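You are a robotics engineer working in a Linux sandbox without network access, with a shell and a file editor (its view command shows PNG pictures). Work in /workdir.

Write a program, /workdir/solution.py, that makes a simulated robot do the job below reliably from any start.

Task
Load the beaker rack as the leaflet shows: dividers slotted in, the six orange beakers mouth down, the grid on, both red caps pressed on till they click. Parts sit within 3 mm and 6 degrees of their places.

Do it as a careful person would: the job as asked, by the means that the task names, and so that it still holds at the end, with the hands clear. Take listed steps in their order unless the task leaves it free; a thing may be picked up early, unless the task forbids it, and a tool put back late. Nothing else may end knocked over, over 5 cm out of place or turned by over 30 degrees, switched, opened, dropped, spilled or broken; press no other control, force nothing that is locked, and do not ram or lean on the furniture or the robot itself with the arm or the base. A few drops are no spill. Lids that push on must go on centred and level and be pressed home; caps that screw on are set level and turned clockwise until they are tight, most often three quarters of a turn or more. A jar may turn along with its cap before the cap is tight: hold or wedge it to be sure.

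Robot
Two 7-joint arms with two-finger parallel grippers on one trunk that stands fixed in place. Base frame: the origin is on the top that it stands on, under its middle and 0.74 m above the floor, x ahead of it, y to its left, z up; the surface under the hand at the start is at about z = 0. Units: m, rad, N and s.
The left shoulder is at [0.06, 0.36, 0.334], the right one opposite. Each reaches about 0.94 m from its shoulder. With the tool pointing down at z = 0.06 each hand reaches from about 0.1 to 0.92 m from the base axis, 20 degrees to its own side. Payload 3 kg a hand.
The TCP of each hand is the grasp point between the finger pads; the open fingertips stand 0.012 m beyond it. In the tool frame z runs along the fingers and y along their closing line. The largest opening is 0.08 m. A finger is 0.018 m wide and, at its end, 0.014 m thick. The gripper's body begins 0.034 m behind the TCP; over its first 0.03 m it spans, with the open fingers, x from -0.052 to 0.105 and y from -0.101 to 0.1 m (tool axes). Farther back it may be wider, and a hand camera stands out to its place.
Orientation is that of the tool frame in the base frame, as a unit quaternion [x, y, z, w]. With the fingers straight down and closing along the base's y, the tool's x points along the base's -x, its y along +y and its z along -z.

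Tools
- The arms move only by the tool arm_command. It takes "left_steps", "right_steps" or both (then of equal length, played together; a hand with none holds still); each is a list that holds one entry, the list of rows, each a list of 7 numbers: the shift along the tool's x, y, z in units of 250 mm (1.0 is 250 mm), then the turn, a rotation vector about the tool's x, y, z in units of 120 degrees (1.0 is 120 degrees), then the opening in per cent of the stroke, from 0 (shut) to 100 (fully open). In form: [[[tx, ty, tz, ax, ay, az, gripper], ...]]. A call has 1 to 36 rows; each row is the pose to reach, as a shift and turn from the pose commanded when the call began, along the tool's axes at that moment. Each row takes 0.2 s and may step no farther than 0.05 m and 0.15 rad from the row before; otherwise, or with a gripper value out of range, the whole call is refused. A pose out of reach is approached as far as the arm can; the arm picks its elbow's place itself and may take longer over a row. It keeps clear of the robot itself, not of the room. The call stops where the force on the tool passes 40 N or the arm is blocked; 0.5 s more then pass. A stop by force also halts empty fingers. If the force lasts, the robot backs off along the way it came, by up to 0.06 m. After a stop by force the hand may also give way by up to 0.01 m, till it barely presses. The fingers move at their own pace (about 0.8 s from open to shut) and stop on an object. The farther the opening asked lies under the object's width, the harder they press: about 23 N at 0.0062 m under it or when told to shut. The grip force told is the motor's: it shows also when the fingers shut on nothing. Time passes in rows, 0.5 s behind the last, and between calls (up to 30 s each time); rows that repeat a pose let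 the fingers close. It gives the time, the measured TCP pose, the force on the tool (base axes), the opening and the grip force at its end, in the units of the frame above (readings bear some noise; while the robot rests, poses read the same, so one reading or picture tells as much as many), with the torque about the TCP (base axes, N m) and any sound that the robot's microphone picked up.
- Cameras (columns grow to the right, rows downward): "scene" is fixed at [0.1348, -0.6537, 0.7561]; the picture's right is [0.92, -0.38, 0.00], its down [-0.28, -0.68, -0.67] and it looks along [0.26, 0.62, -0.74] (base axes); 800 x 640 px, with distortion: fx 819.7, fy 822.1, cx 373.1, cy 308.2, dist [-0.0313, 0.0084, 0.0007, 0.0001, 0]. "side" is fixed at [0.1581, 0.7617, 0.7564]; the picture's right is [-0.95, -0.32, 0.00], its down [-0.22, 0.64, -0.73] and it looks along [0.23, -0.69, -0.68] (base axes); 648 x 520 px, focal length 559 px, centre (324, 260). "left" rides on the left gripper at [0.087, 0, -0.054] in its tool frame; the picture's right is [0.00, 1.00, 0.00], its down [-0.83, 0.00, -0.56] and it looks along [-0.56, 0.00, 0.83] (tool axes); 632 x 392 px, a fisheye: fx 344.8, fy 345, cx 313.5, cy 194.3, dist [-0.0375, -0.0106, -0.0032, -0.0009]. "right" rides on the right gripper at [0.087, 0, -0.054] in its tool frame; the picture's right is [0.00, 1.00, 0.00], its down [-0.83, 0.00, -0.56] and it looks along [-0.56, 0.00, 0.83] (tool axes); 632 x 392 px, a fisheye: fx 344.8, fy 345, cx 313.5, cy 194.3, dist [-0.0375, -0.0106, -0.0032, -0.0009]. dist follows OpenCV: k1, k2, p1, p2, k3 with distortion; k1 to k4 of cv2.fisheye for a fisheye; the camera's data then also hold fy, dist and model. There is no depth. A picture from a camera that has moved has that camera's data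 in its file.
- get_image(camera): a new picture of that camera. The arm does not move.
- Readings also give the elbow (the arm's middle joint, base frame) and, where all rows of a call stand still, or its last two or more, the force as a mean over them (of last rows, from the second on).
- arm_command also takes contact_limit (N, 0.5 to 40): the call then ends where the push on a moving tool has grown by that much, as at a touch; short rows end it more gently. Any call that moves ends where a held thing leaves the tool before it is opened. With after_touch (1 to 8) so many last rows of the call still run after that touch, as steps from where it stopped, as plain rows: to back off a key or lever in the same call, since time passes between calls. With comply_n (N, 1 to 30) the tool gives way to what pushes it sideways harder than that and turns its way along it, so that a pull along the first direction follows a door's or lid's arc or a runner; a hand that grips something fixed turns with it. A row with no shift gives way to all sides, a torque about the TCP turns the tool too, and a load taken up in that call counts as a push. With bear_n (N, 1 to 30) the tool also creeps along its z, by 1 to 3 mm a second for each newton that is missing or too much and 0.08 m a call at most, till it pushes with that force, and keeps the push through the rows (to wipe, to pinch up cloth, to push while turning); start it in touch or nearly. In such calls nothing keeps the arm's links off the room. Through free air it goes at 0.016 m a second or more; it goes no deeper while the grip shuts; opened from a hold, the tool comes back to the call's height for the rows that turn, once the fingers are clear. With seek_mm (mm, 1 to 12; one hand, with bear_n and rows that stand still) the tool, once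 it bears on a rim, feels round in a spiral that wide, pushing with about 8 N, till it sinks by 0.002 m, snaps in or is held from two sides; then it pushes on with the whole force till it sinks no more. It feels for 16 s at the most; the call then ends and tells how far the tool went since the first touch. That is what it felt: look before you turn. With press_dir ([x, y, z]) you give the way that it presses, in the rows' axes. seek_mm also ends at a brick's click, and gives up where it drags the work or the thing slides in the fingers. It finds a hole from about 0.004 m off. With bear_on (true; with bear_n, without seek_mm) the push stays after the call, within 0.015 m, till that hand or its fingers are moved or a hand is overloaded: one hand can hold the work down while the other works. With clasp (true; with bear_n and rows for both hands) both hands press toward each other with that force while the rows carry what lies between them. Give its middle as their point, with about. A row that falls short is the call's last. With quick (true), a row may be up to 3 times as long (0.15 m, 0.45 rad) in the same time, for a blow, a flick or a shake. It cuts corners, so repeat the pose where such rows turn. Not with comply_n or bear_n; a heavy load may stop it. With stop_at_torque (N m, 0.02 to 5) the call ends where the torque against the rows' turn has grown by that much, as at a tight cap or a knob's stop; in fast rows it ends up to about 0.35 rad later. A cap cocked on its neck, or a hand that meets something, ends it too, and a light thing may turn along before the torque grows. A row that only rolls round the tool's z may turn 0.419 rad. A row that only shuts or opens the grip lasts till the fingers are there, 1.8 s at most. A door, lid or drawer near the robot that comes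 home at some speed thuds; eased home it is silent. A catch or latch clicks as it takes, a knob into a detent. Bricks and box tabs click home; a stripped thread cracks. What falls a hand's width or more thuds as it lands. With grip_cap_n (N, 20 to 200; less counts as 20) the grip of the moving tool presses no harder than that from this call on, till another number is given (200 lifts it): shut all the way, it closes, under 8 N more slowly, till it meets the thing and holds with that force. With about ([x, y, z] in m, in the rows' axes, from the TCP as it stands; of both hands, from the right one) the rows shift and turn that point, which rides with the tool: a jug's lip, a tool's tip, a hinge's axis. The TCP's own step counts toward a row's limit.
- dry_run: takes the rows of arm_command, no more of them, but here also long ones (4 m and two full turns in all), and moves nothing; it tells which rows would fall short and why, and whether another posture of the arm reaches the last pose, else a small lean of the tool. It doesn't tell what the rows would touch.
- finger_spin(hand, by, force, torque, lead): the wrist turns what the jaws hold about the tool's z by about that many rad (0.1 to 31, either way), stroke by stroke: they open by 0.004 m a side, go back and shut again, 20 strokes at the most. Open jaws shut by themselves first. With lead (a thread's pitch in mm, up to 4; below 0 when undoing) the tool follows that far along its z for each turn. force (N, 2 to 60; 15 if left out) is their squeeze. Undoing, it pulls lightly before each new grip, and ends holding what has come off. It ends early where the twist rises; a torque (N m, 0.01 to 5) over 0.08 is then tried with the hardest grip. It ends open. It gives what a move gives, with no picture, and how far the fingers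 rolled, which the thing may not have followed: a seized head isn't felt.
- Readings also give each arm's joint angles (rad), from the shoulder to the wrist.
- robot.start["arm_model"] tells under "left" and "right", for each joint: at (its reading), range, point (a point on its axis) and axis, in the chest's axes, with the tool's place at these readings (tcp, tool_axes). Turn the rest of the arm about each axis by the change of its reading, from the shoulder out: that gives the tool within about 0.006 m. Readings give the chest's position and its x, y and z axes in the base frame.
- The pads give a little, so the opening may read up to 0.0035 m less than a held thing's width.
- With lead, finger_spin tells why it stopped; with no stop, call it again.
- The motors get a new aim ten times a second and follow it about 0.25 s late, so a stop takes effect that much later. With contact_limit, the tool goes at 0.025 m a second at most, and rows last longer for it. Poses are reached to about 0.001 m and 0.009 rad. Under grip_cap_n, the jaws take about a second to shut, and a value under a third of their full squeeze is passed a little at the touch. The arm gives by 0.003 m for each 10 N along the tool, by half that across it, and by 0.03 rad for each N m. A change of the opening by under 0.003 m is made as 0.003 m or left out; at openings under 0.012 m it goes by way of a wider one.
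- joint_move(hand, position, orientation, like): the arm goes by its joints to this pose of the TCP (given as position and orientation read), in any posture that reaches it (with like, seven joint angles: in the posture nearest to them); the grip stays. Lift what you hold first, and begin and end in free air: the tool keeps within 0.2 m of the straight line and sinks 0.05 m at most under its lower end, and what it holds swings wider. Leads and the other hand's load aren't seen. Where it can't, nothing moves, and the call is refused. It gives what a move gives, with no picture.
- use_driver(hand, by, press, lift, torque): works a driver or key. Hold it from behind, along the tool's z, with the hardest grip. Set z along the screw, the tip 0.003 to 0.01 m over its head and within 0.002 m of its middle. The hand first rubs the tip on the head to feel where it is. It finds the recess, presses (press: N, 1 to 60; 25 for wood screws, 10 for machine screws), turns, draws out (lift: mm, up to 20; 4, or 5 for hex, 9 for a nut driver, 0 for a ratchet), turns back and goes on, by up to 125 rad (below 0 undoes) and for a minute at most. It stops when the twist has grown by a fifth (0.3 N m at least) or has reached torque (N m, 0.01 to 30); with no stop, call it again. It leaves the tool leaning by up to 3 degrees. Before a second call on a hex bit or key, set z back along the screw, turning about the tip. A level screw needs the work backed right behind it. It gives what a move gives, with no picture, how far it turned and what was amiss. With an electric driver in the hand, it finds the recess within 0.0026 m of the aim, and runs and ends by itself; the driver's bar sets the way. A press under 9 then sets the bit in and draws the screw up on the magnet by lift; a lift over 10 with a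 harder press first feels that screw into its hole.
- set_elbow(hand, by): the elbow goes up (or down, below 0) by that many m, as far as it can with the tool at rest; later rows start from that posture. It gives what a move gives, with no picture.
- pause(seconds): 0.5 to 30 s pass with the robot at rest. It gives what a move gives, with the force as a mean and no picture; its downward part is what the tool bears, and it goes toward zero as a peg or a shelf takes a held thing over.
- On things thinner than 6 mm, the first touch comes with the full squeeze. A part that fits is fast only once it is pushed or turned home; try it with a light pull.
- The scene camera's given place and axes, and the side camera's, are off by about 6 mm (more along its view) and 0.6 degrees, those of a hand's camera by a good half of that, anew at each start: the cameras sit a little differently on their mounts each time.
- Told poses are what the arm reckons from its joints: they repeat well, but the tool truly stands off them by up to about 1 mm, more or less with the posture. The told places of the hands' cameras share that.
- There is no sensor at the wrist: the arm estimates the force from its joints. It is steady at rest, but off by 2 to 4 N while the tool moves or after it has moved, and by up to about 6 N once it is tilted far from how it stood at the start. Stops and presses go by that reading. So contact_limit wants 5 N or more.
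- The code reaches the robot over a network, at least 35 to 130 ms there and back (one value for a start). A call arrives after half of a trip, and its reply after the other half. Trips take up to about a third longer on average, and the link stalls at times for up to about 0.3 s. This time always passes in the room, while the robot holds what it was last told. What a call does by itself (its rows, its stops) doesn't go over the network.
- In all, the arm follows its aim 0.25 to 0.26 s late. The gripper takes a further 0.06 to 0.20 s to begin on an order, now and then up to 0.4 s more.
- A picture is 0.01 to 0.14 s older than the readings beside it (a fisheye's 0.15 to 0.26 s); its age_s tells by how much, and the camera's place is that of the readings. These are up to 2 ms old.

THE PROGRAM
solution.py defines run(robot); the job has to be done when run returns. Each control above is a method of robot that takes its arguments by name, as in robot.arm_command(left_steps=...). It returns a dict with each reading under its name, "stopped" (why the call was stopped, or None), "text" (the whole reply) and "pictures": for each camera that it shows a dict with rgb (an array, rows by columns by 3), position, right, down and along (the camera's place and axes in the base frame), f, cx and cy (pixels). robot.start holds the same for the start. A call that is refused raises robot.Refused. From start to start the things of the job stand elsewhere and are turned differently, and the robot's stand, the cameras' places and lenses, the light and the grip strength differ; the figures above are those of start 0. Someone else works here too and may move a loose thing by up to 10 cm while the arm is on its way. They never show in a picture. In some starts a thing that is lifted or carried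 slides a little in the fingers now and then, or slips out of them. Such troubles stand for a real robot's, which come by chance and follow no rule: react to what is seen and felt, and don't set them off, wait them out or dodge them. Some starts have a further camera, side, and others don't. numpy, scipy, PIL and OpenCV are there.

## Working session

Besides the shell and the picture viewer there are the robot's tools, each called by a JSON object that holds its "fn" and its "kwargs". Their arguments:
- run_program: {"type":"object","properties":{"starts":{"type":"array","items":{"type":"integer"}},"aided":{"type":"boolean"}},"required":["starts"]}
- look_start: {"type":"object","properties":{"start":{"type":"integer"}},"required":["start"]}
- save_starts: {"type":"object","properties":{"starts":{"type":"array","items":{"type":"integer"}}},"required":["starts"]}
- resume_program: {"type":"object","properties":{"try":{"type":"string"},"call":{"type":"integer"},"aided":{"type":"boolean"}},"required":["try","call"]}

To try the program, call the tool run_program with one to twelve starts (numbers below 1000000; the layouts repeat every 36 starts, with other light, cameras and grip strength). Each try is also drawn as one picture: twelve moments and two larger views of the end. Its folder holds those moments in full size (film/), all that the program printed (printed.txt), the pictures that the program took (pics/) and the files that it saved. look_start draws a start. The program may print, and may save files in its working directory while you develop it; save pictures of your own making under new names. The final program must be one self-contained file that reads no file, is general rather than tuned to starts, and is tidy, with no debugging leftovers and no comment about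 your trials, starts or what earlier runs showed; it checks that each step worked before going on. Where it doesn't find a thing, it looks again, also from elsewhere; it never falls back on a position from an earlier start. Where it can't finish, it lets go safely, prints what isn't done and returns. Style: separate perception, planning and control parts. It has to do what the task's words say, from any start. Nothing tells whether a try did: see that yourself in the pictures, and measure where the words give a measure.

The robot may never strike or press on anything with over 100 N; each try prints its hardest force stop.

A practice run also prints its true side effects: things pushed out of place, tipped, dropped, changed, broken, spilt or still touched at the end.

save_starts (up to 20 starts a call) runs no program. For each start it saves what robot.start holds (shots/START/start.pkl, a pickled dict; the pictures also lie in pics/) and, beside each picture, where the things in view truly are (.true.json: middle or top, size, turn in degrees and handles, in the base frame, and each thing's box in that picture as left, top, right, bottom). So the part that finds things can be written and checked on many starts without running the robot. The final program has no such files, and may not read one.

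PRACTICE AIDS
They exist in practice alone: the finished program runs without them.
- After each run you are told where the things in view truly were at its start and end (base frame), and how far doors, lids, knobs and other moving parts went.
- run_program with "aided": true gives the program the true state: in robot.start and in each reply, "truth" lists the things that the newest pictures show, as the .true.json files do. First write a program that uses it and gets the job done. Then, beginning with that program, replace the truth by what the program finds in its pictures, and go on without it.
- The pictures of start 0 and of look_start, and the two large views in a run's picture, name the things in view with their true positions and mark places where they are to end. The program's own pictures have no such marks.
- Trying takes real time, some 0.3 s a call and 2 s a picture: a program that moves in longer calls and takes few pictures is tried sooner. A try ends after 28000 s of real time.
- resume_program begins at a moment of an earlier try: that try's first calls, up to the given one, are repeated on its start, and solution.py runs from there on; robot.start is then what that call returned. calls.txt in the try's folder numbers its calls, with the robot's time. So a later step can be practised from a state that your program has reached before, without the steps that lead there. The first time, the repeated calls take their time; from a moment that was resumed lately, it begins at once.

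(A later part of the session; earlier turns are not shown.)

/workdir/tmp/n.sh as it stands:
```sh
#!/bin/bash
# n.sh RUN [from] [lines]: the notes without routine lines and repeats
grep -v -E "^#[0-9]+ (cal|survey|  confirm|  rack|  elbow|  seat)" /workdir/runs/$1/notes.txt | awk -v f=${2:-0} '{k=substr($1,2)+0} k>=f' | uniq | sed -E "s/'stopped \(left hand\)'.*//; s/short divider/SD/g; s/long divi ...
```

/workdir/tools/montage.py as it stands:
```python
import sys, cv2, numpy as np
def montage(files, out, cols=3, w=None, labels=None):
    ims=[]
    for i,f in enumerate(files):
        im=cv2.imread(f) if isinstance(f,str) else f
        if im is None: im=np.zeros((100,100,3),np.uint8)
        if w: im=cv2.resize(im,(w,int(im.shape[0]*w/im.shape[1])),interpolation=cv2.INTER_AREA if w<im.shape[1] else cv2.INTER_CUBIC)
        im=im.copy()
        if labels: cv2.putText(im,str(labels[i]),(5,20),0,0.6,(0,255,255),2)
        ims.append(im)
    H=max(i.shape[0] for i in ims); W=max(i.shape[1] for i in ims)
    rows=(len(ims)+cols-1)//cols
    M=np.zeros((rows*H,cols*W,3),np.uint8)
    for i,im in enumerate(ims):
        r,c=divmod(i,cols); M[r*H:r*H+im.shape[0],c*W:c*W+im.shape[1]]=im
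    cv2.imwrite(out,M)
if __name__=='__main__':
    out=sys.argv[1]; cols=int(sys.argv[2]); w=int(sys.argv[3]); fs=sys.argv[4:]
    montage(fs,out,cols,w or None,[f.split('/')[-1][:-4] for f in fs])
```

{"fn": "run_program", "kwargs": {"starts": [107,117,109,130,126,131,121,110,112,113,116,118], "aided": false}}

```text
start 107: the program ran to its end; ended at 1450 s after 688 calls; force stops 0; side effects: none; picture: runs/034_start107/film.png
truly, at the start (base frame, m): small blue beaker rack middle [0.2, -0.004, 0.056], turned 56.0 degrees; long divider middle [0.335, 0.178, 0.036], turned 0.0 degrees; short divider middle [0.335, 0.23, 0.036], turned 0.0 degrees; short divider middle [0.335, 0.282, 0.036], turned 0.0 degrees; orange beaker middle [0.266, -0.212, 0.04], turned 3.0 degrees; orange beaker middle [0.132, -0.229, 0.04], turned -23.0 degrees; orange beaker middle [0.349, -0.216, 0.04], turned -4.0 degrees; orange beaker middle [0.332, -0.342, 0.04], turned -27.0 degrees; orange beaker middle [0.486, -0.215, 0.04], turned 30.0 degrees; orange beaker middle [0.466, -0.326, 0.04], turned -29.0 degrees; hold-down grid middle [0.475, -0.02, 0.014], turned -90.0 degrees; red locking cap middle [0.233, 0.288, 0.01], turned -3.0 degrees; red locking cap middle [0.45, 0.302, 0.01], turned -73.0 degrees; beaker rack leaflet middle [0.648, -0.101, 0.133], turned -92.0 degrees; knurled brass nozzle middle [0.479, 0.545, 0.02], turned 0.0 degrees; steel rinse arm middle [0.36, 0.465, 0.007], turned 0.0 degrees
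truly, at the end (base frame, m): small blue beaker rack middle [0.2, -0.004, 0.056], turned 56.0 degrees; long divider middle [0.2, -0.005, 0.035], turned -124.0 degrees; short divider middle [0.182, -0.033, 0.035], turned -33.0 degrees; short divider middle [0.219, 0.024, 0.036], turned -33.0 degrees; orange beaker middle [0.265, 0.033, 0.049], turned -20.0 degrees; orange beaker middle [0.171, 0.015, 0.047], turned -63.0 degrees; orange beaker middle [0.208, 0.07, 0.048], turned 102.0 degrees; orange beaker middle [0.133, -0.043, 0.046], turned -31.0 degrees; orange beaker middle [0.19, -0.081, 0.047], turned -70.0 degrees; orange beaker middle [0.228, -0.023, 0.048], turned 37.0 degrees; hold-down grid middle [0.199, -0.004, 0.104], turned 56.0 degrees; red locking cap middle [0.261, 0.09, 0.108], turned -66.0 degrees; red locking cap middle [0.136, -0.099, 0.105], turned -47.0 degrees; spacer sleeve middle [0.315, 0.545, 0.015], turned 0.0 degrees; black thumb nut middle [0.373, 0.545, 0.009], turned 0.0 degrees; knurled brass nozzle middle [0.431, 0.545, 0.02], turned 0.0 degrees
The rack is loaded.

start 117: the program ran to its end; ended at 1184 s after 573 calls; force stops 0; side effects: none; picture: runs/034_start117/film.png
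truly, at the start (base frame, m): small blue beaker rack middle [0.25, 0.001, 0.057], turned 33.0 degrees; long divider middle [0.335, 0.178, 0.036], turned 0.0 degrees; short divider middle [0.335, 0.23, 0.036], turned 0.0 degrees; short divider middle [0.335, 0.282, 0.036], turned 0.0 degrees; orange beaker middle [0.26, -0.211, 0.04], turned 6.0 degrees; orange beaker middle [0.154, -0.244, 0.04], turned -11.0 degrees; orange beaker middle [0.35, -0.22, 0.04], turned -28.0 degrees; orange beaker middle [0.304, -0.355, 0.04], turned -5.0 degrees; orange beaker middle [0.444, -0.229, 0.04], turned 14.0 degrees; orange beaker middle [0.492, -0.336, 0.04], turned -26.0 degrees; hold-down grid middle [0.466, 0.023, 0.014], turned -88.0 degrees; red locking cap middle [0.561, 0.23, 0.01], turned 62.0 degrees; red locking cap middle [0.515, 0.238, 0.01], turned 3.0 degrees; beaker rack leaflet middle [0.649, -0.032, 0.133], turned -93.0 degrees; knurled brass nozzle middle [0.479, 0.545, 0.02], turned 0.0 degrees; steel rinse arm middle [0.36, 0.465, 0.007], turned 0.0 degrees
truly, at the end (base frame, m): small blue beaker rack middle [0.251, 0.001, 0.057], turned 33.0 degrees; long divider middle [0.251, 0.001, 0.036], turned -147.0 degrees; short divider middle [0.223, -0.018, 0.036], turned -56.0 degrees; short divider middle [0.279, 0.019, 0.036], turned -57.0 degrees; orange beaker middle [0.176, -0.008, 0.048], turned 8.0 degrees; orange beaker middle [0.233, 0.028, 0.048], turned -59.0 degrees; orange beaker middle [0.288, 0.066, 0.048], turned 15.0 degrees; orange beaker middle [0.269, -0.028, 0.048], turned 145.0 degrees; orange beaker middle [0.326, 0.01, 0.048], turned -82.0 degrees; orange beaker middle [0.213, -0.065, 0.048], turned -142.0 degrees; hold-down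 grid middle [0.252, 0.001, 0.105], turned 33.0 degrees; red locking cap middle [0.156, -0.062, 0.107], turned 75.0 degrees; red locking cap middle [0.345, 0.063, 0.107], turned -166.0 degrees; spacer sleeve middle [0.315, 0.545, 0.015], turned 0.0 degrees; black thumb nut middle [0.373, 0.545, 0.009], turned 0.0 degrees; knurled brass nozzle middle [0.431, 0.545, 0.02], turned 0.0 degrees
The rack is loaded.

start 109: the program ran to its end; ended at 1001 s after 496 calls; force stops 0; side effects: none; picture: runs/034_start109/film.png
truly, at the start (base frame, m): 
truly, at the end (base frame, m): 
The rack is loaded.

start 130: the program ran to its end; ended at 1437 s after 687 calls; force stops 0; side effects: none; picture: runs/034_start130/film.png
truly, at the start (base frame, m): 
truly, at the end (base frame, m): small blue beaker rack middle [0.185, 0.075, 0.056], turned 99.0 degrees; long divider middle [0.185, 0.075, 0.035], turned -81.0 degrees; short divider middle [0.191, 0.042, 0.035], turned 9.0 degrees; short divider middle [0.18, 0.108, 0.035], turned 9.0 degrees; orange beaker middle [0.219, 0.079, 0.048], turned -18.0 degrees; orange beaker middle [0.207, 0.148, 0.048], turned -97.0 degrees; orange beaker middle [0.229, 0.013, 0.048], turned -56.0 degrees; orange beaker middle [0.141, 0.137, 0.046], turned -133.0 degrees; orange beaker middle [0.161, 0.002, 0.047], turned -29.0 degrees; orange beaker middle [0.151, 0.07, 0.046], turned -48.0 degrees; hold-down grid middle [0.183, 0.075, 0.104], turned -81.0 degrees; red locking cap middle [0.166, 0.186, 0.106], turned -121.0 degrees; red locking cap middle [0.201, -0.037, 0.106], turned -60.0 degrees; spacer sleeve middle [0.315, 0.595, 0.015], turned 0.0 degrees; black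 thumb nut middle [0.373, 0.595, 0.009], turned 0.0 degrees; knurled brass nozzle middle [0.431, 0.595, 0.02], turned 0.0 degrees
The rack is loaded.

start 126: the program ran to its end; ended at 1060 s after 491 calls; force stops 0; side effects: none; picture: runs/034_start126/film.png
truly, at the start (base frame, m): 
truly, at the end (base frame, m): small blue beaker rack middle [0.263, -0.038, 0.057], turned -75.0 degrees; long divider middle [0.263, -0.038, 0.036], turned -75.0 degrees; short divider middle [0.272, -0.071, 0.036], turned -165.0 degrees; short divider middle [0.253, -0.005, 0.036], turned 15.0 degrees; orange beaker middle [0.314, -0.095, 0.048], turned 20.0 degrees; orange beaker middle [0.295, -0.029, 0.048], turned 139.0 degrees; orange beaker middle [0.277, 0.037, 0.048], turned 100.0 degrees; orange beaker middle [0.23, -0.046, 0.048], turned 165.0 degrees; orange beaker middle [0.212, 0.019, 0.048], turned 160.0 degrees; orange beaker middle [0.247, -0.112, 0.048], turned 102.0 degrees; hold-down grid middle [0.263, -0.038, 0.105], turned -75.0 degrees; red locking cap middle [0.233, 0.071, 0.107], turned 116.0 degrees; red locking cap middle [0.292, -0.147, 0.107], turned -167.0 degrees; spacer sleeve middle [0.315, 0.545, 0.015], turned 0.0 degrees; black thumb nut middle [0.373, 0.545, 0.009], turned 0.0 degrees; knurled brass nozzle middle [0.431, 0.545, 0.02], turned 0.0 degrees
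The rack is loaded.

start 131: the program ran to its end; ended at 1283 s after 614 calls; force stops 0; side effects: none; picture: runs/034_start131/film.png
truly, at the start (base frame, m): small blue beaker rack middle [0.319, -0.119, 0.057], turned -90.0 degrees; long divider middle [0.335, 0.078, 0.036], turned 0.0 degrees; short divider middle [0.335, 0.13, 0.036], turned 0.0 degrees; short divider middle [0.335, 0.182, 0.036], turned 0.0 degrees; orange beaker middle [0.177, -0.194, 0.04], turned -8.0 degrees; orange beaker middle [0.253, -0.344, 0.04], turned -13.0 degrees; orange beaker middle [0.363, -0.321, 0.04], turned 6.0 degrees; orange beaker middle [0.283, -0.437, 0.04], turned -21.0 degrees; orange beaker middle [0.462, -0.293, 0.04], turned 16.0 degrees; orange beaker middle [0.459, -0.386, 0.04], turned -31.0 degrees; hold-down grid middle [0.477, -0.105, 0.014], turned -92.0 degrees; red locking cap middle [0.476, 0.195, 0.01], turned -151.0 degrees; red locking cap middle [0.539, 0.097, 0.01], turned -128.0 degrees; beaker rack leaflet middle [0.649, -0.239, 0.133], turned -90.0 degrees
truly, at the end (base frame, m): 
The rack is loaded.

start 121: the program ran to its end; ended at 1310 s after 632 calls; force stops 0; side effects: none; picture: runs/034_start121/film.png
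truly, at the start (base frame, m): 
truly, at the end (base frame, m): small blue beaker rack middle [0.23, -0.02, 0.057], turned -96.0 degrees; long divider middle [0.229, -0.02, 0.036], turned -96.0 degrees; short divider middle [0.225, -0.054, 0.036], turned -6.0 degrees; short divider middle [0.233, 0.014, 0.036], turned -6.0 degrees; orange beaker middle [0.196, -0.016, 0.048], turned 32.0 degrees; orange beaker middle [0.203, 0.051, 0.048], turned 16.0 degrees; orange beaker middle [0.189, -0.084, 0.048], turned -6.0 degrees; orange beaker middle [0.269, 0.044, 0.048], turned -146.0 degrees; orange beaker middle [0.255, -0.091, 0.048], turned 168.0 degrees; orange beaker middle [0.263, -0.023, 0.048], turned -120.0 degrees; hold-down grid middle [0.23, -0.02, 0.105], turned -96.0 degrees; red locking cap middle [0.242, 0.093, 0.107], turned 10.0 degrees; red locking cap middle [0.218, -0.132, 0.107], turned 156.0 degrees; spacer sleeve middle [0.315, 0.545, 0.015], turned 0.0 degrees; black thumb nut middle [0.373, 0.545, 0.009], turned 0.0 degrees; knurled brass nozzle middle [0.431, 0.545, 0.02], turned 0.0 degrees
The rack is loaded.

start 110: the program ran to its end; ended at 1157 s after 567 calls; force stops 0; side effects: none; picture: runs/034_start110/film.png
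truly, at the start (base frame, m): 
truly, at the end (base frame, m): small blue beaker rack middle [0.205, -0.066, 0.057], turned 3.0 degrees; long divider middle [0.206, -0.067, 0.036], turned 3.0 degrees; short divider middle [0.172, -0.068, 0.035], turned -86.0 degrees; short divider middle [0.24, -0.065, 0.036], turned -87.0 degrees; orange beaker middle [0.141, -0.105, 0.046], turned 27.0 degrees; orange beaker middle [0.275, -0.097, 0.049], turned 136.0 degrees; orange beaker middle [0.136, -0.036, 0.046], turned -5.0 degrees; orange beaker middle [0.27, -0.029, 0.049], turned 135.0 degrees; orange beaker middle [0.208, -0.1, 0.048], turned 2.0 degrees; orange beaker middle [0.203, -0.032, 0.048], turned 17.0 degrees; hold-down grid middle [0.204, -0.066, 0.105], turned -177.0 degrees; red locking cap middle [0.091, -0.073, 0.104], turned 119.0 degrees; red locking cap middle [0.317, -0.06, 0.109], turned 21.0 degrees; spacer sleeve middle [0.315, 0.545, 0.015], turned 0.0 degrees; black thumb nut middle [0.373, 0.545, 0.009], turned 0.0 degrees; knurled brass nozzle middle [0.431, 0.545, 0.02], turned 0.0 degrees
The rack is loaded.

start 112: the program ran to its end; ended at 1315 s after 632 calls; force stops 0; side effects: none; picture: runs/034_start112/film.png
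truly, at the start (base frame, m): 
truly, at the end (base frame, m): small blue beaker rack middle [0.207, -0.164, 0.057], turned 2.0 degrees; long divider middle [0.207, -0.164, 0.036], turned 2.0 degrees; short divider middle [0.241, -0.162, 0.036], turned 92.0 degrees; short divider middle [0.174, -0.165, 0.035], turned 92.0 degrees; orange beaker middle [0.276, -0.195, 0.049], turned -58.0 degrees; orange beaker middle [0.206, -0.13, 0.048], turned 89.0 degrees; orange beaker middle [0.207, -0.198, 0.048], turned -35.0 degrees; orange beaker middle [0.141, -0.201, 0.046], turned 33.0 degrees; orange beaker middle [0.138, -0.132, 0.046], turned 125.0 degrees; orange beaker middle [0.272, -0.128, 0.049], turned -123.0 degrees; hold-down grid middle [0.205, -0.164, 0.105], turned -178.0 degrees; red locking cap middle [0.319, -0.16, 0.109], turned 9.0 degrees; red locking cap middle [0.093, -0.167, 0.104], turned -99.0 degrees; spacer sleeve middle [0.315, 0.445, 0.015], turned 0.0 degrees; black thumb nut middle [0.373, 0.445, 0.009], turned 0.0 degrees; bearing ring middle [0.25, 0.445, 0.005], turned 0.0 degrees
The rack is loaded.

start 113: the program ran to its end; ended at 1060 s after 497 calls; force stops 0; side effects: none; picture: runs/034_start113/film.png
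truly, at the start (base frame, m): 
truly, at the end (base frame, m): small blue beaker rack middle [0.191, 0.047, 0.056], turned 11.0 degrees; long divider middle [0.191, 0.047, 0.035], turned 11.0 degrees; short divider middle [0.225, 0.053, 0.036], turned 101.0 degrees; short divider middle [0.158, 0.04, 0.035], turned -79.0 degrees; orange beaker middle [0.25, 0.094, 0.049], turned 6.0 degrees; orange beaker middle [0.185, 0.08, 0.047], turned -31.0 degrees; orange beaker middle [0.198, 0.014, 0.048], turned 68.0 degrees; orange beaker middle [0.117, 0.067, 0.046], turned -27.0 degrees; orange beaker middle [0.132, 0.0, 0.046], turned 127.0 degrees; orange beaker middle [0.264, 0.027, 0.049], turned 39.0 degrees; hold-down grid middle [0.19, 0.047, 0.104], turned 11.0 degrees; red locking cap middle [0.3, 0.069, 0.109], turned -21.0 degrees; red locking cap middle [0.079, 0.025, 0.104], turned 74.0 degrees; spacer sleeve middle [0.315, 0.545, 0.015], turned 0.0 degrees; black thumb nut middle [0.373, 0.545, 0.009], turned 0.0 degrees; knurled brass nozzle middle [0.431, 0.545, 0.02], turned 0.0 degrees
The rack is loaded.

start 116: the program ran to its end; ended at 1071 s after 489 calls; force stops 0; side effects: none; picture: runs/034_start116/film.png
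truly, at the start (base frame, m): small blue beaker rack middle [0.204, -0.011, 0.057], turned 162.0 degrees; long divider middle [0.335, 0.178, 0.036], turned 0.0 degrees; short divider middle [0.335, 0.23, 0.036], turned 0.0 degrees; short divider middle [0.335, 0.282, 0.036], turned 0.0 degrees; orange beaker middle [0.142, -0.18, 0.04], turned -29.0 degrees; orange beaker middle [0.195, -0.284, 0.04], turned -14.0 degrees; orange beaker middle [0.342, -0.223, 0.04], turned -8.0 degrees; orange beaker middle [0.347, -0.319, 0.04], turned -26.0 degrees; orange beaker middle [0.471, -0.203, 0.04], turned -18.0 degrees; orange beaker middle [0.439, -0.357, 0.04], turned 34.0 degrees; hold-down grid middle [0.478, -0.005, 0.014], turned -93.0 degrees; red locking cap middle [0.276, 0.134, 0.01], turned -97.0 degrees; red locking cap middle [0.199, 0.212, 0.01], turned -42.0 degrees; beaker rack leaflet middle [0.662, 0.025, 0.133], turned -90.0 degrees
truly, at the end (base frame, m): small blue beaker rack middle [0.205, -0.009, 0.057], turned 162.0 degrees; long divider middle [0.205, -0.009, 0.036], turned 162.0 degrees; short divider middle [0.237, -0.02, 0.036], turned -108.0 degrees; short divider middle [0.173, 0.002, 0.035], turned -108.0 degrees; orange beaker middle [0.151, 0.043, 0.047], turned 62.0 degrees; orange beaker middle [0.214, 0.023, 0.048], turned -82.0 degrees; orange beaker middle [0.194, -0.042, 0.047], turned 114.0 degrees; orange beaker middle [0.13, -0.021, 0.046], turned -65.0 degrees; orange beaker middle [0.279, 0.001, 0.049], turned 155.0 degrees; orange beaker middle [0.258, -0.063, 0.049], turned -144.0 degrees; hold-down grid middle [0.203, -0.01, 0.105], turned -18.0 degrees; red locking cap middle [0.311, -0.045, 0.109], turned -167.0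 degrees; red locking cap middle [0.096, 0.026, 0.104], turned -73.0 degrees; spacer sleeve middle [0.315, 0.545, 0.015], turned 0.0 degrees; black thumb nut middle [0.373, 0.545, 0.009], turned 0.0 degrees; knurled brass nozzle middle [0.431, 0.545, 0.02], turned 0.0 degrees
The rack is loaded.

start 118: the program ran to its end; ended at 1184 s after 568 calls; force stops 0; side effects: none; picture: runs/034_start118/film.png
truly, at the start (base frame, m): 
truly, at the end (base frame, m): small blue beaker rack middle [0.224, -0.125, 0.057], turned 127.0 degrees; long divider middle [0.224, -0.125, 0.036], turned -53.0 degrees; short divider middle [0.204, -0.099, 0.035], turned 37.0 degrees; short divider middle [0.245, -0.153, 0.036], turned 37.0 degrees; orange beaker middle [0.156, -0.092, 0.046], turned -49.0 degrees; orange beaker middle [0.238, -0.199, 0.048], turned 92.0 degrees; orange beaker middle [0.251, -0.105, 0.049], turned 103.0 degrees; orange beaker middle [0.197, -0.145, 0.047], turned 101.0 degrees; orange beaker middle [0.21, -0.052, 0.048], turned -83.0 degrees; orange beaker middle [0.292, -0.159, 0.05], turned 66.0 degrees; hold-down grid middle [0.222, -0.126, 0.105], turned 127.0 degrees; red locking cap middle [0.291, -0.215, 0.109], turned 174.0 degrees; red locking cap middle [0.155, -0.035, 0.105], turned 18.0 degrees; grey wash arm middle [0.255, 0.67, 0.011], turned -90.0 degrees; spacer sleeve middle [0.315, 0.445, 0.015], turned 0.0 degrees; black thumb nut middle [0.373, 0.445, 0.009], turned 0.0 degrees
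The rack is loaded.
```

```bash
cd /workdir; cat tools/final.py; ls runs/034_start109; for s in 107 117 109 130 126 131 121 110 112 113 116 118; do echo "== $s: $(grep -c SETBACK runs/034_start$s/notes.txt) setbacks, $(grep -c snap runs/034_start$s/notes.txt) snaps, $(grep -c thud runs/034_start$s/notes.txt) thuds; $(tail -1 runs/034_start$s/notes.txt)"; grep -E "SETBACK|straighten|REFUSED" runs/034_start$s/notes.txt | cut -c1-150; done
```

```text
"""Errors of the parts from their places at the end of aided tries (truth is rounded to 1 mm)."""
import pickle,sys,numpy as np,glob
np.set_printoptions(precision=1,suppress=True,linewidth=200)
def errors(truth):
    by={}
    for t in truth: by.setdefault(t['name'],[]).append(t)
    rack=[t for n in by if 'rack' in n and 'leaflet' not in n for t in by[n]][0]
    c=np.array(rack['centre']); yaw=np.radians(rack['yaw'])
    caps=[np.array(t['centre']) for t in by.get('red locking cap',[])]
    if len(caps)==2 and abs(np.linalg.norm(caps[0]-caps[1])-0.226)<0.003:
        d=caps[0]-caps[1]; y2=np.arctan2(d[1],d[0]); dy=(y2-yaw+np.pi/2)%np.pi-np.pi/2; yaw+=np.clip(dy,-0.0087,0.0087); c[:2]=(c[:2]+(caps[0]+caps[1])[:2]/2)/2
    R=np.array([[np.cos(yaw),np.sin(yaw)],[-np.sin(yaw),np.cos(yaw)]])
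    P={'long divider':[(0,0,0.036)],'short divider':[(x,0,0.036) for x in(.034,-.034)],'orange beaker':[(x,y,.048) for x in(0,.068,-.068) for y in(.034,-.034)],'hold-down grid':[(0,0,.105)],'red locking cap':[(x,0,.107) for x in(.113,-.113)]}
    out=[]
    for n,pl in P.items():
        e=[min(np.linalg.norm(np.r_[R@(np.array(t['centre'])-c)[:2],t['centre'][2]-c[2]+0.057]-p) for p in np.array(pl))*1e3 for t in by.get(n,[])]
        out.append(n.split()[-2][0]+n.split()[-1][0]+str(np.array(e)))
    return ' '.join(out)
if __name__=='__main__':
  for f in sorted(glob.glob(f'/workdir/runs/{sys.argv[1]}*/log.pkl')):
    lg=pickle.load(open(f,'rb'))
    for n,kw,r in lg[::-1]:
        if 'truth' in r and len(r['truth'])>12 and any('beaker rack' in t['name'] and 'leaf' not in t['name'] for t in r['truth']): print(f.split('/')[-2],errors(r['truth'])); break
calls.txt
film
film.png
log.pkl
notes.txt
pics
printed.txt
solution.py
states.pkl
== 107: 4 setbacks, 2 snaps, 1 thuds; #688 wall 1666 cpu 238
#199 straighten 3 60
#286 SETBACK the beaker is lost [ 333.2 -103.6  241.2]
#329 SETBACK the beaker is lost [ 332.3 -341.6  171.4]
#533 SETBACK the fingers met something on their way to the grid [475.6 -19.9  41.3]
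#542 SETBACK the grid is lost [475.2 -19.8 173.2]
== 117: 1 setbacks, 2 snaps, 0 thuds; #573 wall 1400 cpu 185
#148 SETBACK the short divider is lost [361.5 229.9  98.4]
== 109: 0 setbacks, 2 snaps, 0 thuds; #496 wall 1208 cpu 144
== 130: 6 setbacks, 2 snaps, 2 thuds; #687 wall 1577 cpu 214
#177 SETBACK the beaker is lost [ 242.4 -297.2  227.2]
#408 SETBACK the beaker is lost [ 316.3 -179.7  109.1]
#513 SETBACK the fingers met something on their way to the cap [202.4 285.9  20.5]
#528 SETBACK the fingers met something on their way to the cap [201.5 286.4  20.3]
#543 SETBACK the fingers met something on their way to the cap [202.2 285.9  20.5]
#606 SETBACK the cap is lost [416.3 349.5 173.8]
== 126: 0 setbacks, 2 snaps, 0 thuds; #491 wall 1339 cpu 159
== 131: 2 setbacks, 2 snaps, 1 thuds; #614 wall 1474 cpu 210
#72 SETBACK the long divider is lost [321.6 -72.5 205.5]
#337 SETBACK the beaker is lost [ 176.3 -192.8  104.4]
== 121: 2 setbacks, 2 snaps, 1 thuds; #632 wall 1505 cpu 178
#80 SETBACK the long divider does not go in [230.1 -20.8  99.4]
#214 straighten 5 60
#293 straighten 5 54
#463 SETBACK the beaker is lost [ 448.7 -294.8  226. ]
== 110: 1 setbacks, 2 snaps, 0 thuds; #567 wall 1385 cpu 161
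#120 SETBACK the short divider does not go in [241.5 -93.9  81.7]
== 112: 1 setbacks, 2 snaps, 1 thuds; #632 wall 1547 cpu 212
#78 SETBACK the long divider is lost [319.2   6.4 204.3]
#470 straighten 7 36
== 113: 0 setbacks, 2 snaps, 0 thuds; #497 wall 1329 cpu 156
== 116: 0 setbacks, 2 snaps, 0 thuds; #489 wall 1335 cpu 159
== 118: 0 setbacks, 2 snaps, 0 thuds; #568 wall 1379 cpu 157
#220 straighten 5 53
```

View /workdir/runs/034_start109/film.png

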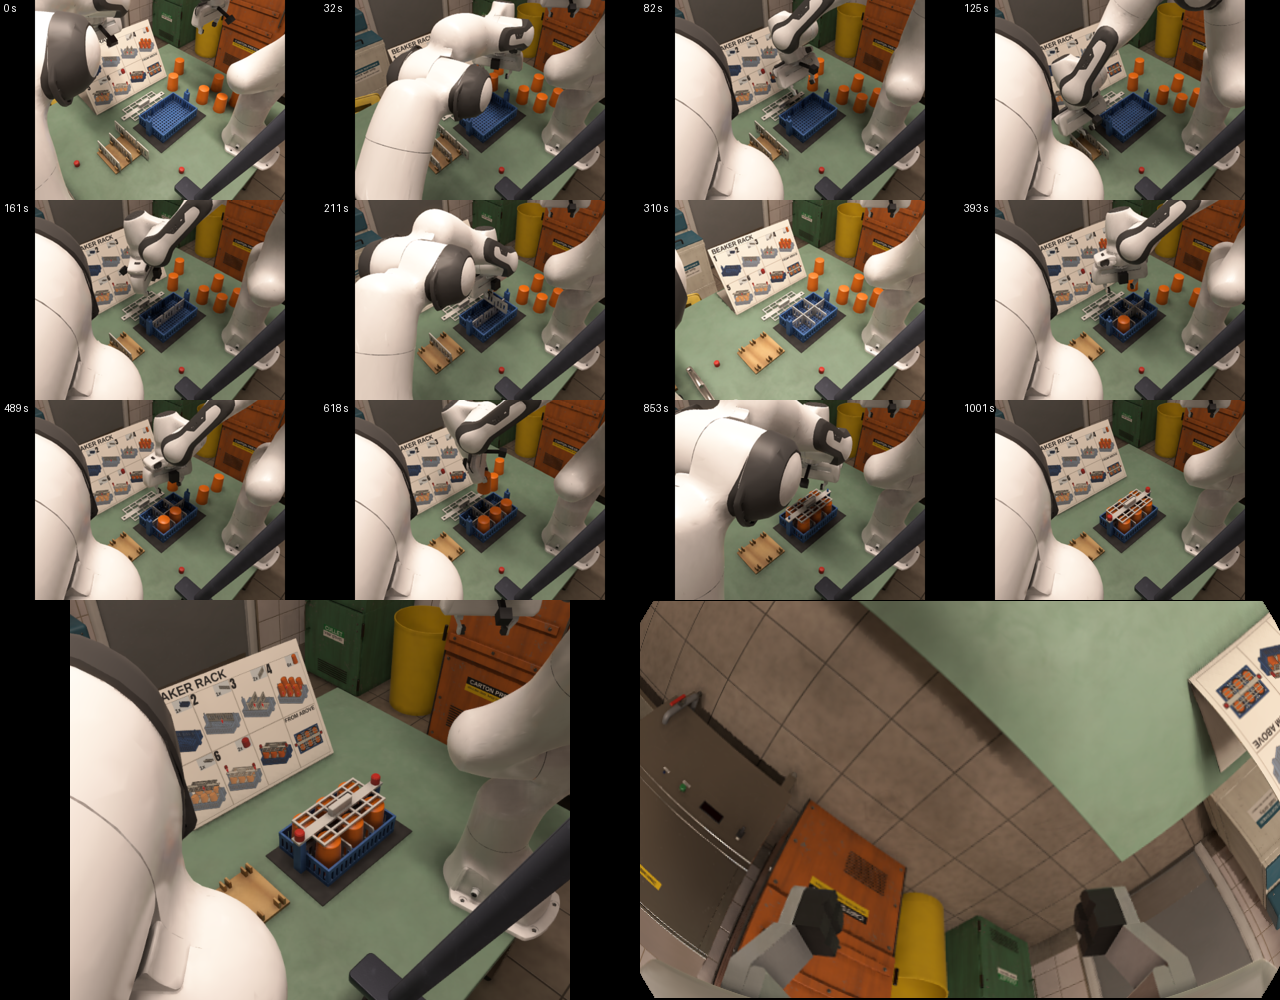

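View /workdir/runs/034_start131/film.png

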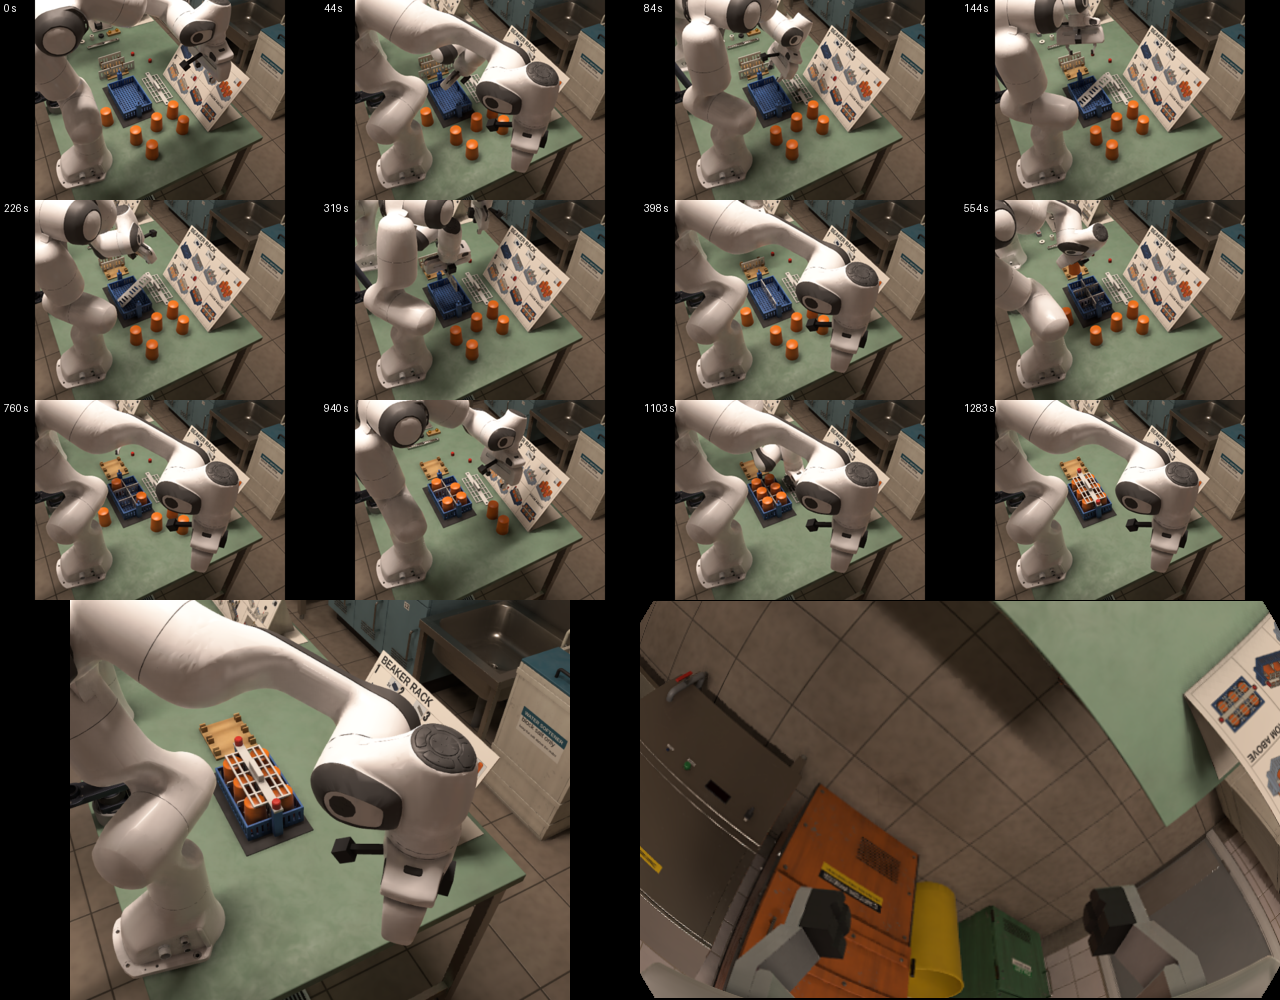

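```bash
cd /workdir; tmp/n.sh 034_start130 495 50; echo; tmp/n.sh 034_start107 515 30
```

```text
#498 move 1.27 place
#508 pick left cap(0.2021 0.2861 -0.0001 y-0.0 l0.2 s0.94) moved [0.4 -0.6 -0.1 -0.0 0.0 -0.0] grip [0.0 0.0 18.7 -0.0 -132.0 -0.0]
#512     > {'stopped': 'row 6 (left hand): the force on the tool changed by'}
#513 SETBACK the fingers met something on their way to the cap [202.4 285.9  20.5]
#514 move 0.03 place
#523 pick left cap(0.2019 0.2863 -0.0001 y-0.0 l0.2 s1.00) moved [-0.1 0.3 0.1 -0.0 0.1 -0.0] grip [0.0 0.0 18.7 -0.0 -132.0 -0.0]
#527     > {'stopped': 'row 6 (left hand): the force on the tool changed by'}
#528 SETBACK the fingers met something on their way to the cap [201.5 286.4  20.3]
#529 move -1.18 place
#538 pick left cap(0.2019 0.2862 -0.0003 y-0.0 l0.3 s1.00) moved [-0.1 -0.1 -0.2 -0.1 0.0 -0.0] grip [0.0 0.0 18.7 -0.0 -132.0 -0.0]
#542     > {'stopped': 'row 7 (left hand): the force on the tool changed by'}
#543 SETBACK the fingers met something on their way to the cap [202.2 285.9  20.5]
#544 move -2.38 place
#553 pick left cap(0.2019 0.2860 -0.0001 y-0.0 l0.4 s1.00) moved [0.1 -0.2 0.2 0.0 0.1 -0.0] grip [0.0 0.0 23.7 -0.0 -132.0 -0.0]
#559 gripped 0.019 23.3
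#564   load 40 0.98 [-0.1 -0.2 0.1 0.0 -0.4 0.1] 0.8
#577   load 40 0.98 [-0.4 -0.1 0.4 0.0 -0.2 0.1] 0.8
#579     > {'stopped': 'row 9 (left hand): the force on the tool changed by', 'heard': 'snap'}
#579 inserted left True [-0.5 0.2 1.3 -0.3 -0.1 -0.4] [-2.4, -0.8, -1.0]
#590 move 5.01 place
#597 pick left cap(0.4054 0.4022 0.0001 y-0.0 l0.2 s1.00) moved [-0.1 -0.1 -1.3 0.0 0.1 -0.0] grip [0.0 0.0 22.1 -0.0 -172.0 -0.0]
#603 gripped 0.019 23.1
#606     > {'stopped': 'row 5 (left hand): the held thing left the tool; th', 'heard': 'thud'}
#606 SETBACK the cap is lost [416.3 349.5 173.8]
#620   mark 48 0.3958
#620   mark 0 0
#620 suspect cap(0.4411 0.2505 0.0121 y117.8 l96.3 s0.76) 240
#630   mark 24 0
#630   mark 0 0
#630   close cap(0.4505 0.2332 0.0093 y-61.3 l84.3 s0.96) 178
#630 search [416.9 348.9  30. ] cap(0.4505 0.2332 0.0093 y-61.3 l84.3 s0.96)
#630 move 3.18 relay
#637 pick left cap(0.4505 0.2334 0.0087 y-61.3 l84.1 s0.98) moved [-0.6 0.1 0.1 -0.0 0.2 0.0] grip [10.1 0.0 12.7 -0.0 -105.0 -0.0]
#643 gripped 0.0187 22.7
#646 set down left cap(0.4473 0.0860 0.0000 y-100.0 l0.0 s0.00) [446.5 81.8 19.8 -106.4 -89.3 -50.8]
#650 move 5.15 place
#659 pick left cap(0.4465 0.0819 -0.0003 y-100.0 l0.2 s1.00) moved [4.1 -0.0 -0.3 -0.2 0.0 0.0] grip [0.0 0.0 21.0 0.0 180.0 0.0]
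#665 gripped 0.0192 23.2
#670   load 34 0.94 [-0.5 0.1 0.3 0.0 -0.8 -0.0] 0.8
#672   load 34 0.74 [0.1 0.1 -0.3 0.0 -0.9 0.0] 0.7
#674     > {'stopped': 'row 11 (left hand): the force on the tool changed b'}
#674 inserted left True [-0.9 0.3 2.1 0.2 -0.4 0.0] [0.4, -0.6, -1.3]
#675     > {'stopped': 'row 12 (left hand): the force on the tool changed b', 'heard': 'snap'}
#687 wall 1577 cpu 214

#519 move 6.13 place
#528 pick right grid(0.4752 -0.0200 0.0007 y90.0 l0.2 s0.99) moved [0.1 -0.3 -0.2 -0.3 -0.0 0.0] grip [0.0 0.0 21.0 123.1 -123.1 8.6]
#532     > {'stopped': 'row 4 (right hand): the force on the tool changed b'}
#533 SETBACK the fingers met something on their way to the grid [475.6 -19.9  41.3]
#534 move 6.12 place
#542 pick left grid(0.4774 -0.0254 0.0006 y89.7 l0.2 s0.54) moved [-5.4 -2.1 -0.1 0.2 0.1 -0.3] grip [0.0 0.0 21.0 123.1 -123.1 8.6]
#542 SETBACK the grid is lost [475.2 -19.8 173.2]
#556   mark 0 0
#556   mark 184 0.9185
#556   mark 0 0
#556   mark 184 0.2228
#556   mark 0 0
#556   mark 184 0.9185
#556 suspect grid(0.4769 -0.0966 0.0009 y-90.3 l0.1 s0.99) 1905
#566   mark 0 0
#566   mark 322 0.736
#566   close grid(0.4769 -0.0966 0.0008 y-90.4 l0.0 s0.99) 3305
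#566 suspect grid(0.4769 -0.0966 0.0009 y89.7 l0.1 s0.99) 1905
#566 suspect grid(0.4866 -0.0718 0.0309 y-107.0 l169.0 s0.18) 1936
#566 search [475.2 -20.   30. ] grid(0.4769 -0.0966 0.0008 y-90.4 l0.0 s0.99)
#566 move 6.15 place
#575 pick right grid(0.4771 -0.0970 0.0007 y-90.5 l0.1 s1.00) moved [0.4 0.3 -0.1 0.1 0.1 -0.1] grip [0.0 0.0 21.0 123.1 -123.1 8.6]
#581 gripped 0.0601 28.1
#600 measured 3 791 0.75 [-0.3 -0.2 -0.4 0.1 0.1 -0.2]
#605     > {'stopped': 'row 12 (right hand): the force on the tool changed '}
#605 inserted right True [0.5 -0.1 1.2 0.1 -0.1 0.1] [0.5, -1.1, 1.6]
#615 move 3.58 place
#625 pick left cap(0.2331 0.2881 0.0002 y0.0 l0.2 s0.96) moved [0.7 0.3 0.2 -0.1 -0.1 0.0] grip [0.0 0.0 23.9 -0.0 -148.0 -0.0]
#631 gripped 0.0187 27.6
#636   load 28 1 [-1.0 0.2 0.3 -0.0 -0.8 -0.0] 1.1
```

```bash
cd /workdir; tmp/n.sh 034_start110 95 34; echo; tmp/n.sh 034_start121 55 30; cat tmp/show.py tmp/pics.py
```

```text
#98 move 5.14 place
#105 pick left SD(0.3351 0.2821 0.0076 y-0.3 l0.2 s0.95) moved [-1.1 -0.7 -0.4 -0.2 -0.0 -0.1] grip [27.0 0.0 50.0 -0.0 -156.0 -0.0]
#111 gripped 0.004 37.9
#120     > {'stopped': 'row 13 (left hand): the force on the tool changed b'}
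#120 inserted left True [0.3 -0.5 23.0 0.5 0.2 0.1] [0.9, -0.2, 1.3]
#120 SETBACK the SD does not go in [241.5 -93.9  81.7]
#135 measured 3 403 0.9 [3.6 -0.2 1.4 0.0 14.5 0.4]
#140 inserted left False [0.4 -0.7 0.4 0.2 -0.0 -0.4] [0.0, 0.8, 5.3]
#151 move 5.16 place
#158 pick left SD(0.3355 0.2304 0.0078 y-0.3 l0.2 s0.91) moved [-0.6 -0.6 -0.2 -0.1 0.1 -0.2] grip [27.0 0.0 50.0 -0.0 -156.0 -0.0]
#164 gripped 0.004 38.1
#176     > {'stopped': 'row 19 (left hand): the force on the tool changed b'}
#176 inserted left True [-0.2 -0.4 1.5 -0.1 -0.1 -0.1] [0.8, 1.4, 0.8]
#188 move 3.47 place
#200 pick right beaker(0.2154 -0.3326 -0.0002 y0.0 l0.3 s0.97) moved [1.1 -0.5 0.7 0.2 -0.1 0.0] grip [0.0 0.0 81.0 -0.0 -132.0 -0.0]
#206 gripped 0.0471 17.7
#212   load 60 0.98 [0.5 0.1 0.3 -0.0 0.4 -0.1] 1.1
#226   load 60 0.92 [0.5 0.2 0.1 -0.0 0.3 -0.2] 0.9
#228 inserted right False [-0.8 0.3 0.7 -0.0 0.0 -0.1] [-1.6, -1.1, -1.0]
#232   clings 0.65 66
#235   clings 0.67 66
#249 move 4.37 place
#259 pick left beaker(0.1822 -0.2182 -0.0009 y0.0 l0.4 s1.00) moved [1.9 -0.4 2.2 0.0 -0.3 0.0] grip [0.0 0.0 81.0 0.0 148.0 0.0]
#265 gripped 0.0469 18.4
#270   load 71 0.97 [-0.1 -0.0 0.0 0.0 -0.1 0.0] 0.3
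#272   load 71 0.97 [0.3 0.1 -0.1 -0.0 0.1 0.1] 0.6
#276 inserted left False [-0.2 0.1 1.6 -0.1 -0.4 -0.1] [-0.1, 1.7, -0.2]
#280   clings 0.18 55
#292 move 5.19 place
#301 pick right beaker(0.4576 -0.2308 -0.0003 y0.0 l0.1 s1.00) moved [0.5 0.4 1.1 0.1 -0.1 0.0] grip [0.0 0.0 81.0 -0.0 -164.0 -0.0]
#307 gripped 0.0462 18.5
#312   load 59 0.68 [0.1 -0.3 0.1 0.1 -0.1 0.1] 1.1
#314   load 59 0.97 [0.4 -0.3 0.1 0.2 0.7 0.2] 2.3
#316 inserted right False [0.1 0.7 1.0 0.1 0.1 0.3] [-1.5, 0.2, 0.7]

#57 move 6.11 place
#64 pick right LD(0.3364 0.1782 0.0075 y-0.4 l0.2 s0.97) moved [-0.6 -0.1 -0.5 0.0 0.2 -0.3] grip [0.0 0.0 49.0 -0.0 -172.0 -0.0]
#70 gripped 0.004 34.3
#80     > {'stopped': 'row 5 (right hand): the force on the tool changed b'}
#80 inserted right True [-0.2 -0.5 42.7 0.3 -0.0 -0.2] [-0.8, -2.0, 1.0]
#80 SETBACK the LD does not go in [230.1 -20.8  99.4]
#93 measured 3 370 0.9 [-2.8 -0.6 -1.0 -0.1 -0.2 0.1]
#100     > {'stopped': 'row 20 (right hand): the force on the tool changed '}
#100 inserted right True [0.5 0.1 0.8 -0.2 -0.1 -0.2] [1.2, -0.5, 0.9]
#110 move 5.13 place
#119 pick left SD(0.3350 0.2823 0.0075 y0.0 l0.2 s0.92) moved [-2.6 -0.1 -0.5 -0.1 -0.1 0.0] grip [27.0 0.0 50.0 -0.0 -156.0 -0.0]
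#125 gripped 0.004 34.2
#133     > {'stopped': 'row 19 (left hand): the force on the tool changed b'}
#133 inserted left True [-0.0 -0.7 1.7 -0.0 0.0 -0.2] [1.4, 1.0, 4.2]
#144 move 5.16 place
#151 pick left SD(0.3352 0.2306 0.0079 y-0.0 l0.2 s0.96) moved [-2.1 0.1 -0.1 -0.2 -0.0 0.1] grip [-36.0 0.0 50.0 0.0 164.0 0.0]
#157 gripped 0.004 34
#165     > {'stopped': 'row 20 (left hand): the force on the tool changed b'}
#165 inserted left True [-0.3 -0.1 0.7 0.3 0.1 0.3] [2.8, 1.3, 4.3]
#176 move 4.41 place
#183 pick left beaker(0.1699 -0.2080 -0.0005 y-0.0 l0.2 s1.00) moved [0.8 -0.8 0.4 0.2 0.2 -0.0] grip [0.0 0.0 81.0 0.0 148.0 0.0]
#189 gripped 0.046 18.9
#193   load 73 0.99 [-0.2 0.1 0.1 -0.0 -0.4 0.1] 1
#195   load 74 0.93 [-0.1 0.1 0.0 -0.0 -0.5 0.0] 1.4
#199 inserted left False [0.2 -0.1 1.2 0.0 0.3 -0.2] [2.7, 1.3, 4.0]
#205   clings 0.17 47
#214 straighten 5 60
#224 pick right beaker(0.1996 0.0509 0.0075 y84.1 l0.1 s0.65) moved [0.6 1.1 -0.0 -0.0 0.0 -0.0] grip [0.0 0.0 74.0 0.0 180.0 0.0]
#230 gripped 0.0475 18.8
#236   clings 0.24 70
import sys; sys.path.insert(0,'tools')
import data, numpy as np, lib_built as L
np.set_printoptions(precision=2,suppress=True,linewidth=200)
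lg=data.log(sys.argv[1]); st=lg[0][2]; arms={s:L.Arm(st,s) for s in L.SIDES}
for k in range(int(sys.argv[2]),int(sys.argv[3])+1):
    n,kw,r=lg[k]
    if n=='get_image': continue
    side='left' if 'left_steps' in kw or kw.get('hand')=='left' else 'right'
    if side+'_position' not in r: print(k,r); continue
    P=L.pose(r[side+'_position'],L.Rotation.from_quat(r[side+'_orientation']).as_matrix())
    a,room=arms[side].solve([P])
    print(k,side,len(kw.get(side+'_steps',[[]])[0]),{a:b for a,b in kw.items() if 'steps' not in a},'t%.1f'%r['time'],np.array(r[side+'_position'])*1e3,'q',np.array(r[side+'_joint angles']),'mine',a[0],'F',r[side+'_ft_force'],(r['stopped'] or '')[:90])
    if len(sys.argv)>4: print('     ',r['text'][:int(sys.argv[4])].replace('\n',' | '))
import sys; sys.path.insert(0,'tools')
import data, cv2, numpy as np, glob
from montage import montage
run=sys.argv[1]; lg=data.log(run); files=[f for f in sorted(glob.glob(f'/workdir/runs/{run}/pics/*.png'),key=lambda f:int(f.split('/')[-1].split('_')[0])) if '/000_' not in f]
idx=[k for k,(n,kw,r) in enumerate(lg) if n=='get_image']; F=dict(zip(idx,files))
sel=[k for k in idx if any(int(a.split('-')[0])<=k<=int(a.split('-')[-1]) for a in sys.argv[3:])]
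ims=[cv2.imread(F[k]) for k in sel]
ims=[(255*(i/255.)**0.7).astype(np.uint8) for i in ims]
cols=int(sys.argv[2])
montage(ims,'tmp/a.png',cols,min(632,1500//cols),sel); print(sel)
```

```bash
cd /workdir; export PYTHONPATH=$PYTHONPATH:/workdir:/workdir/tools OMP_NUM_THREADS=1 OPENBLAS_NUM_THREADS=1; python3 tmp/show.py 034_start130 509 514 | cut -c1-330; python3 tmp/show.py 034_start130 554 560 | cut -c1-330;  python3 tmp/pics.py 034_start130 2 508-513 557-560; python3 tmp/show.py 034_start107 529 534 | cut -c1-330; grep -n confirm runs/034_start107/notes.txt | sed -n '18,30p'
```

```text
509 left 3 {} t1058.9 [201.6 286.1 170.9] q [ 0.1  -0.39 -0.    2.98  0.33  1.35  0.24] mine [ 0.1  -0.39  0.    2.98  0.33  1.35  0.24] F [-0.2, -0.2, -2.8] 
510 left 16 {'contact_limit': 8} t1064.9 [202.5 286.1  48.5] q [0.14 0.17 0.03 2.93 0.48 0.88 0.04] mine [0.17 0.17 0.   2.92 0.49 0.88 0.04] F [-0.9, 1.1, -2.5] 
512 left 7 {'contact_limit': 8} t1067.2 [202.4 285.9  20.5] q [ 0.13  0.29  0.05  2.9   0.54  0.78 -0.01] mine [ 0.19  0.29  0.    2.89  0.57  0.79 -0.03] F [-0.3, 1.1, -2.4] stopped in row 6 (left hand): the force on the tool changed by as much as was asked; the c
514 left 15 {} t1071.0 [202.7 286.4 167.1] q [ 0.1  -0.38  0.    2.98  0.34  1.33  0.24] mine [ 0.1  -0.38  0.    2.98  0.34  1.33  0.24] F [0.8, -0.1, -3.9] 
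554 left 3 {} t1166.9 [202.3 285.7 175.3] q [ 0.1  -0.4  -0.    2.98  0.33  1.37  0.24] mine [ 0.1  -0.4   0.    2.98  0.33  1.37  0.24] F [0.0, 0.3, -3.2] 
555 left 16 {'contact_limit': 8} t1172.8 [201.4 286.1  54.2] q [0.14 0.14 0.02 2.94 0.48 0.9  0.05] mine [0.16 0.14 0.   2.94 0.48 0.9  0.04] F [-0.6, 1.3, -0.2] 
557 left 7 {'contact_limit': 8} t1175.5 [202.1 286.3  23.5] q [ 0.13  0.29  0.04  2.89  0.53  0.81 -0.01] mine [ 0.18  0.29  0.    2.89  0.54  0.82 -0.02] F [-0.9, 1.3, -0.7] 
559 left 3 {'grip_cap_n': 200} t1177.2 [202.1 286.3  23.6] q [ 0.13  0.29  0.04  2.89  0.53  0.81 -0.01] mine [ 0.18  0.29  0.    2.89  0.54  0.82 -0.02] F [-1.0, 1.1, -0.7] 
[508, 511, 513, 558, 560]
529 right 3 {} t1110.9 [475.1 -19.8 173.5] q [ 0.69  0.24 -0.03  2.17  0.12  0.84  0.58] mine [0.67 0.24 0.   2.17 0.11 0.85 0.58] F [1.5, 0.3, 0.6] 
530 right 16 {'contact_limit': 8} t1116.8 [475.1 -20.   51.4] q [0.68 0.5  0.   2.17 0.15 0.58 0.54] mine [0.67 0.5  0.   2.17 0.15 0.58 0.54] F [1.4, 0.9, 1.1] 
532 right 7 {'contact_limit': 8} t1118.5 [475.6 -19.9  41.3] q [0.68 0.53 0.   2.16 0.15 0.57 0.54] mine [0.68 0.53 0.   2.16 0.15 0.57 0.54] F [0.7, -0.1, 2.2] stopped in row 4 (right hand): the force on the tool changed by as much as was asked; the 
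534 right 13 {} t1121.9 [475.  -20.4 165.1] q [ 0.67  0.26 -0.01  2.18  0.12  0.81  0.58] mine [0.67 0.25 0.   2.18 0.12 0.81 0.58] F [1.9, 0.1, 0.1] 
97:#362   confirm 70 0.9 [0.3 0.1 0.3 -0.2 0.2 0.0]
111:#398   confirm 82 1 [0.2 0.0 0.5 0.0 0.0 -0.0]
112:#400   confirm 71 0.99 [0.2 0.0 0.2 0.1 -0.1 -0.0]
127:#435   confirm 80 0.99 [0.1 -0.0 0.6 -0.1 -0.2 -0.0]
128:#437   confirm 75 0.95 [0.3 -0.1 0.3 -0.1 -0.3 -0.0]
144:#470   confirm 82 0.98 [0.6 -0.2 0.4 -0.3 -0.0 0.0]
145:#472   confirm 70 0.64 [0.3 -0.0 0.2 -0.2 0.1 0.0]
151:#494   confirm 82 1 [0.1 -0.1 0.3 -0.0 -0.0 0.0]
152:#496   confirm 71 1 [0.0 -0.1 0.2 -0.0 -0.1 0.0]
169:#531   confirm 382 0.48 [-5.6 -3.0 -0.0 0.1 -0.1 -0.5]
171:#533   confirm 360 0.49 [-5.6 -3.1 -0.1 -0.0 -0.1 -0.5]
192:#578   confirm 393 0.99 [-0.2 0.1 0.4 -0.2 0.0 0.1]
193:#580   confirm 338 0.96 [-0.1 0.2 0.2 -0.1 0.0 0.1]
```

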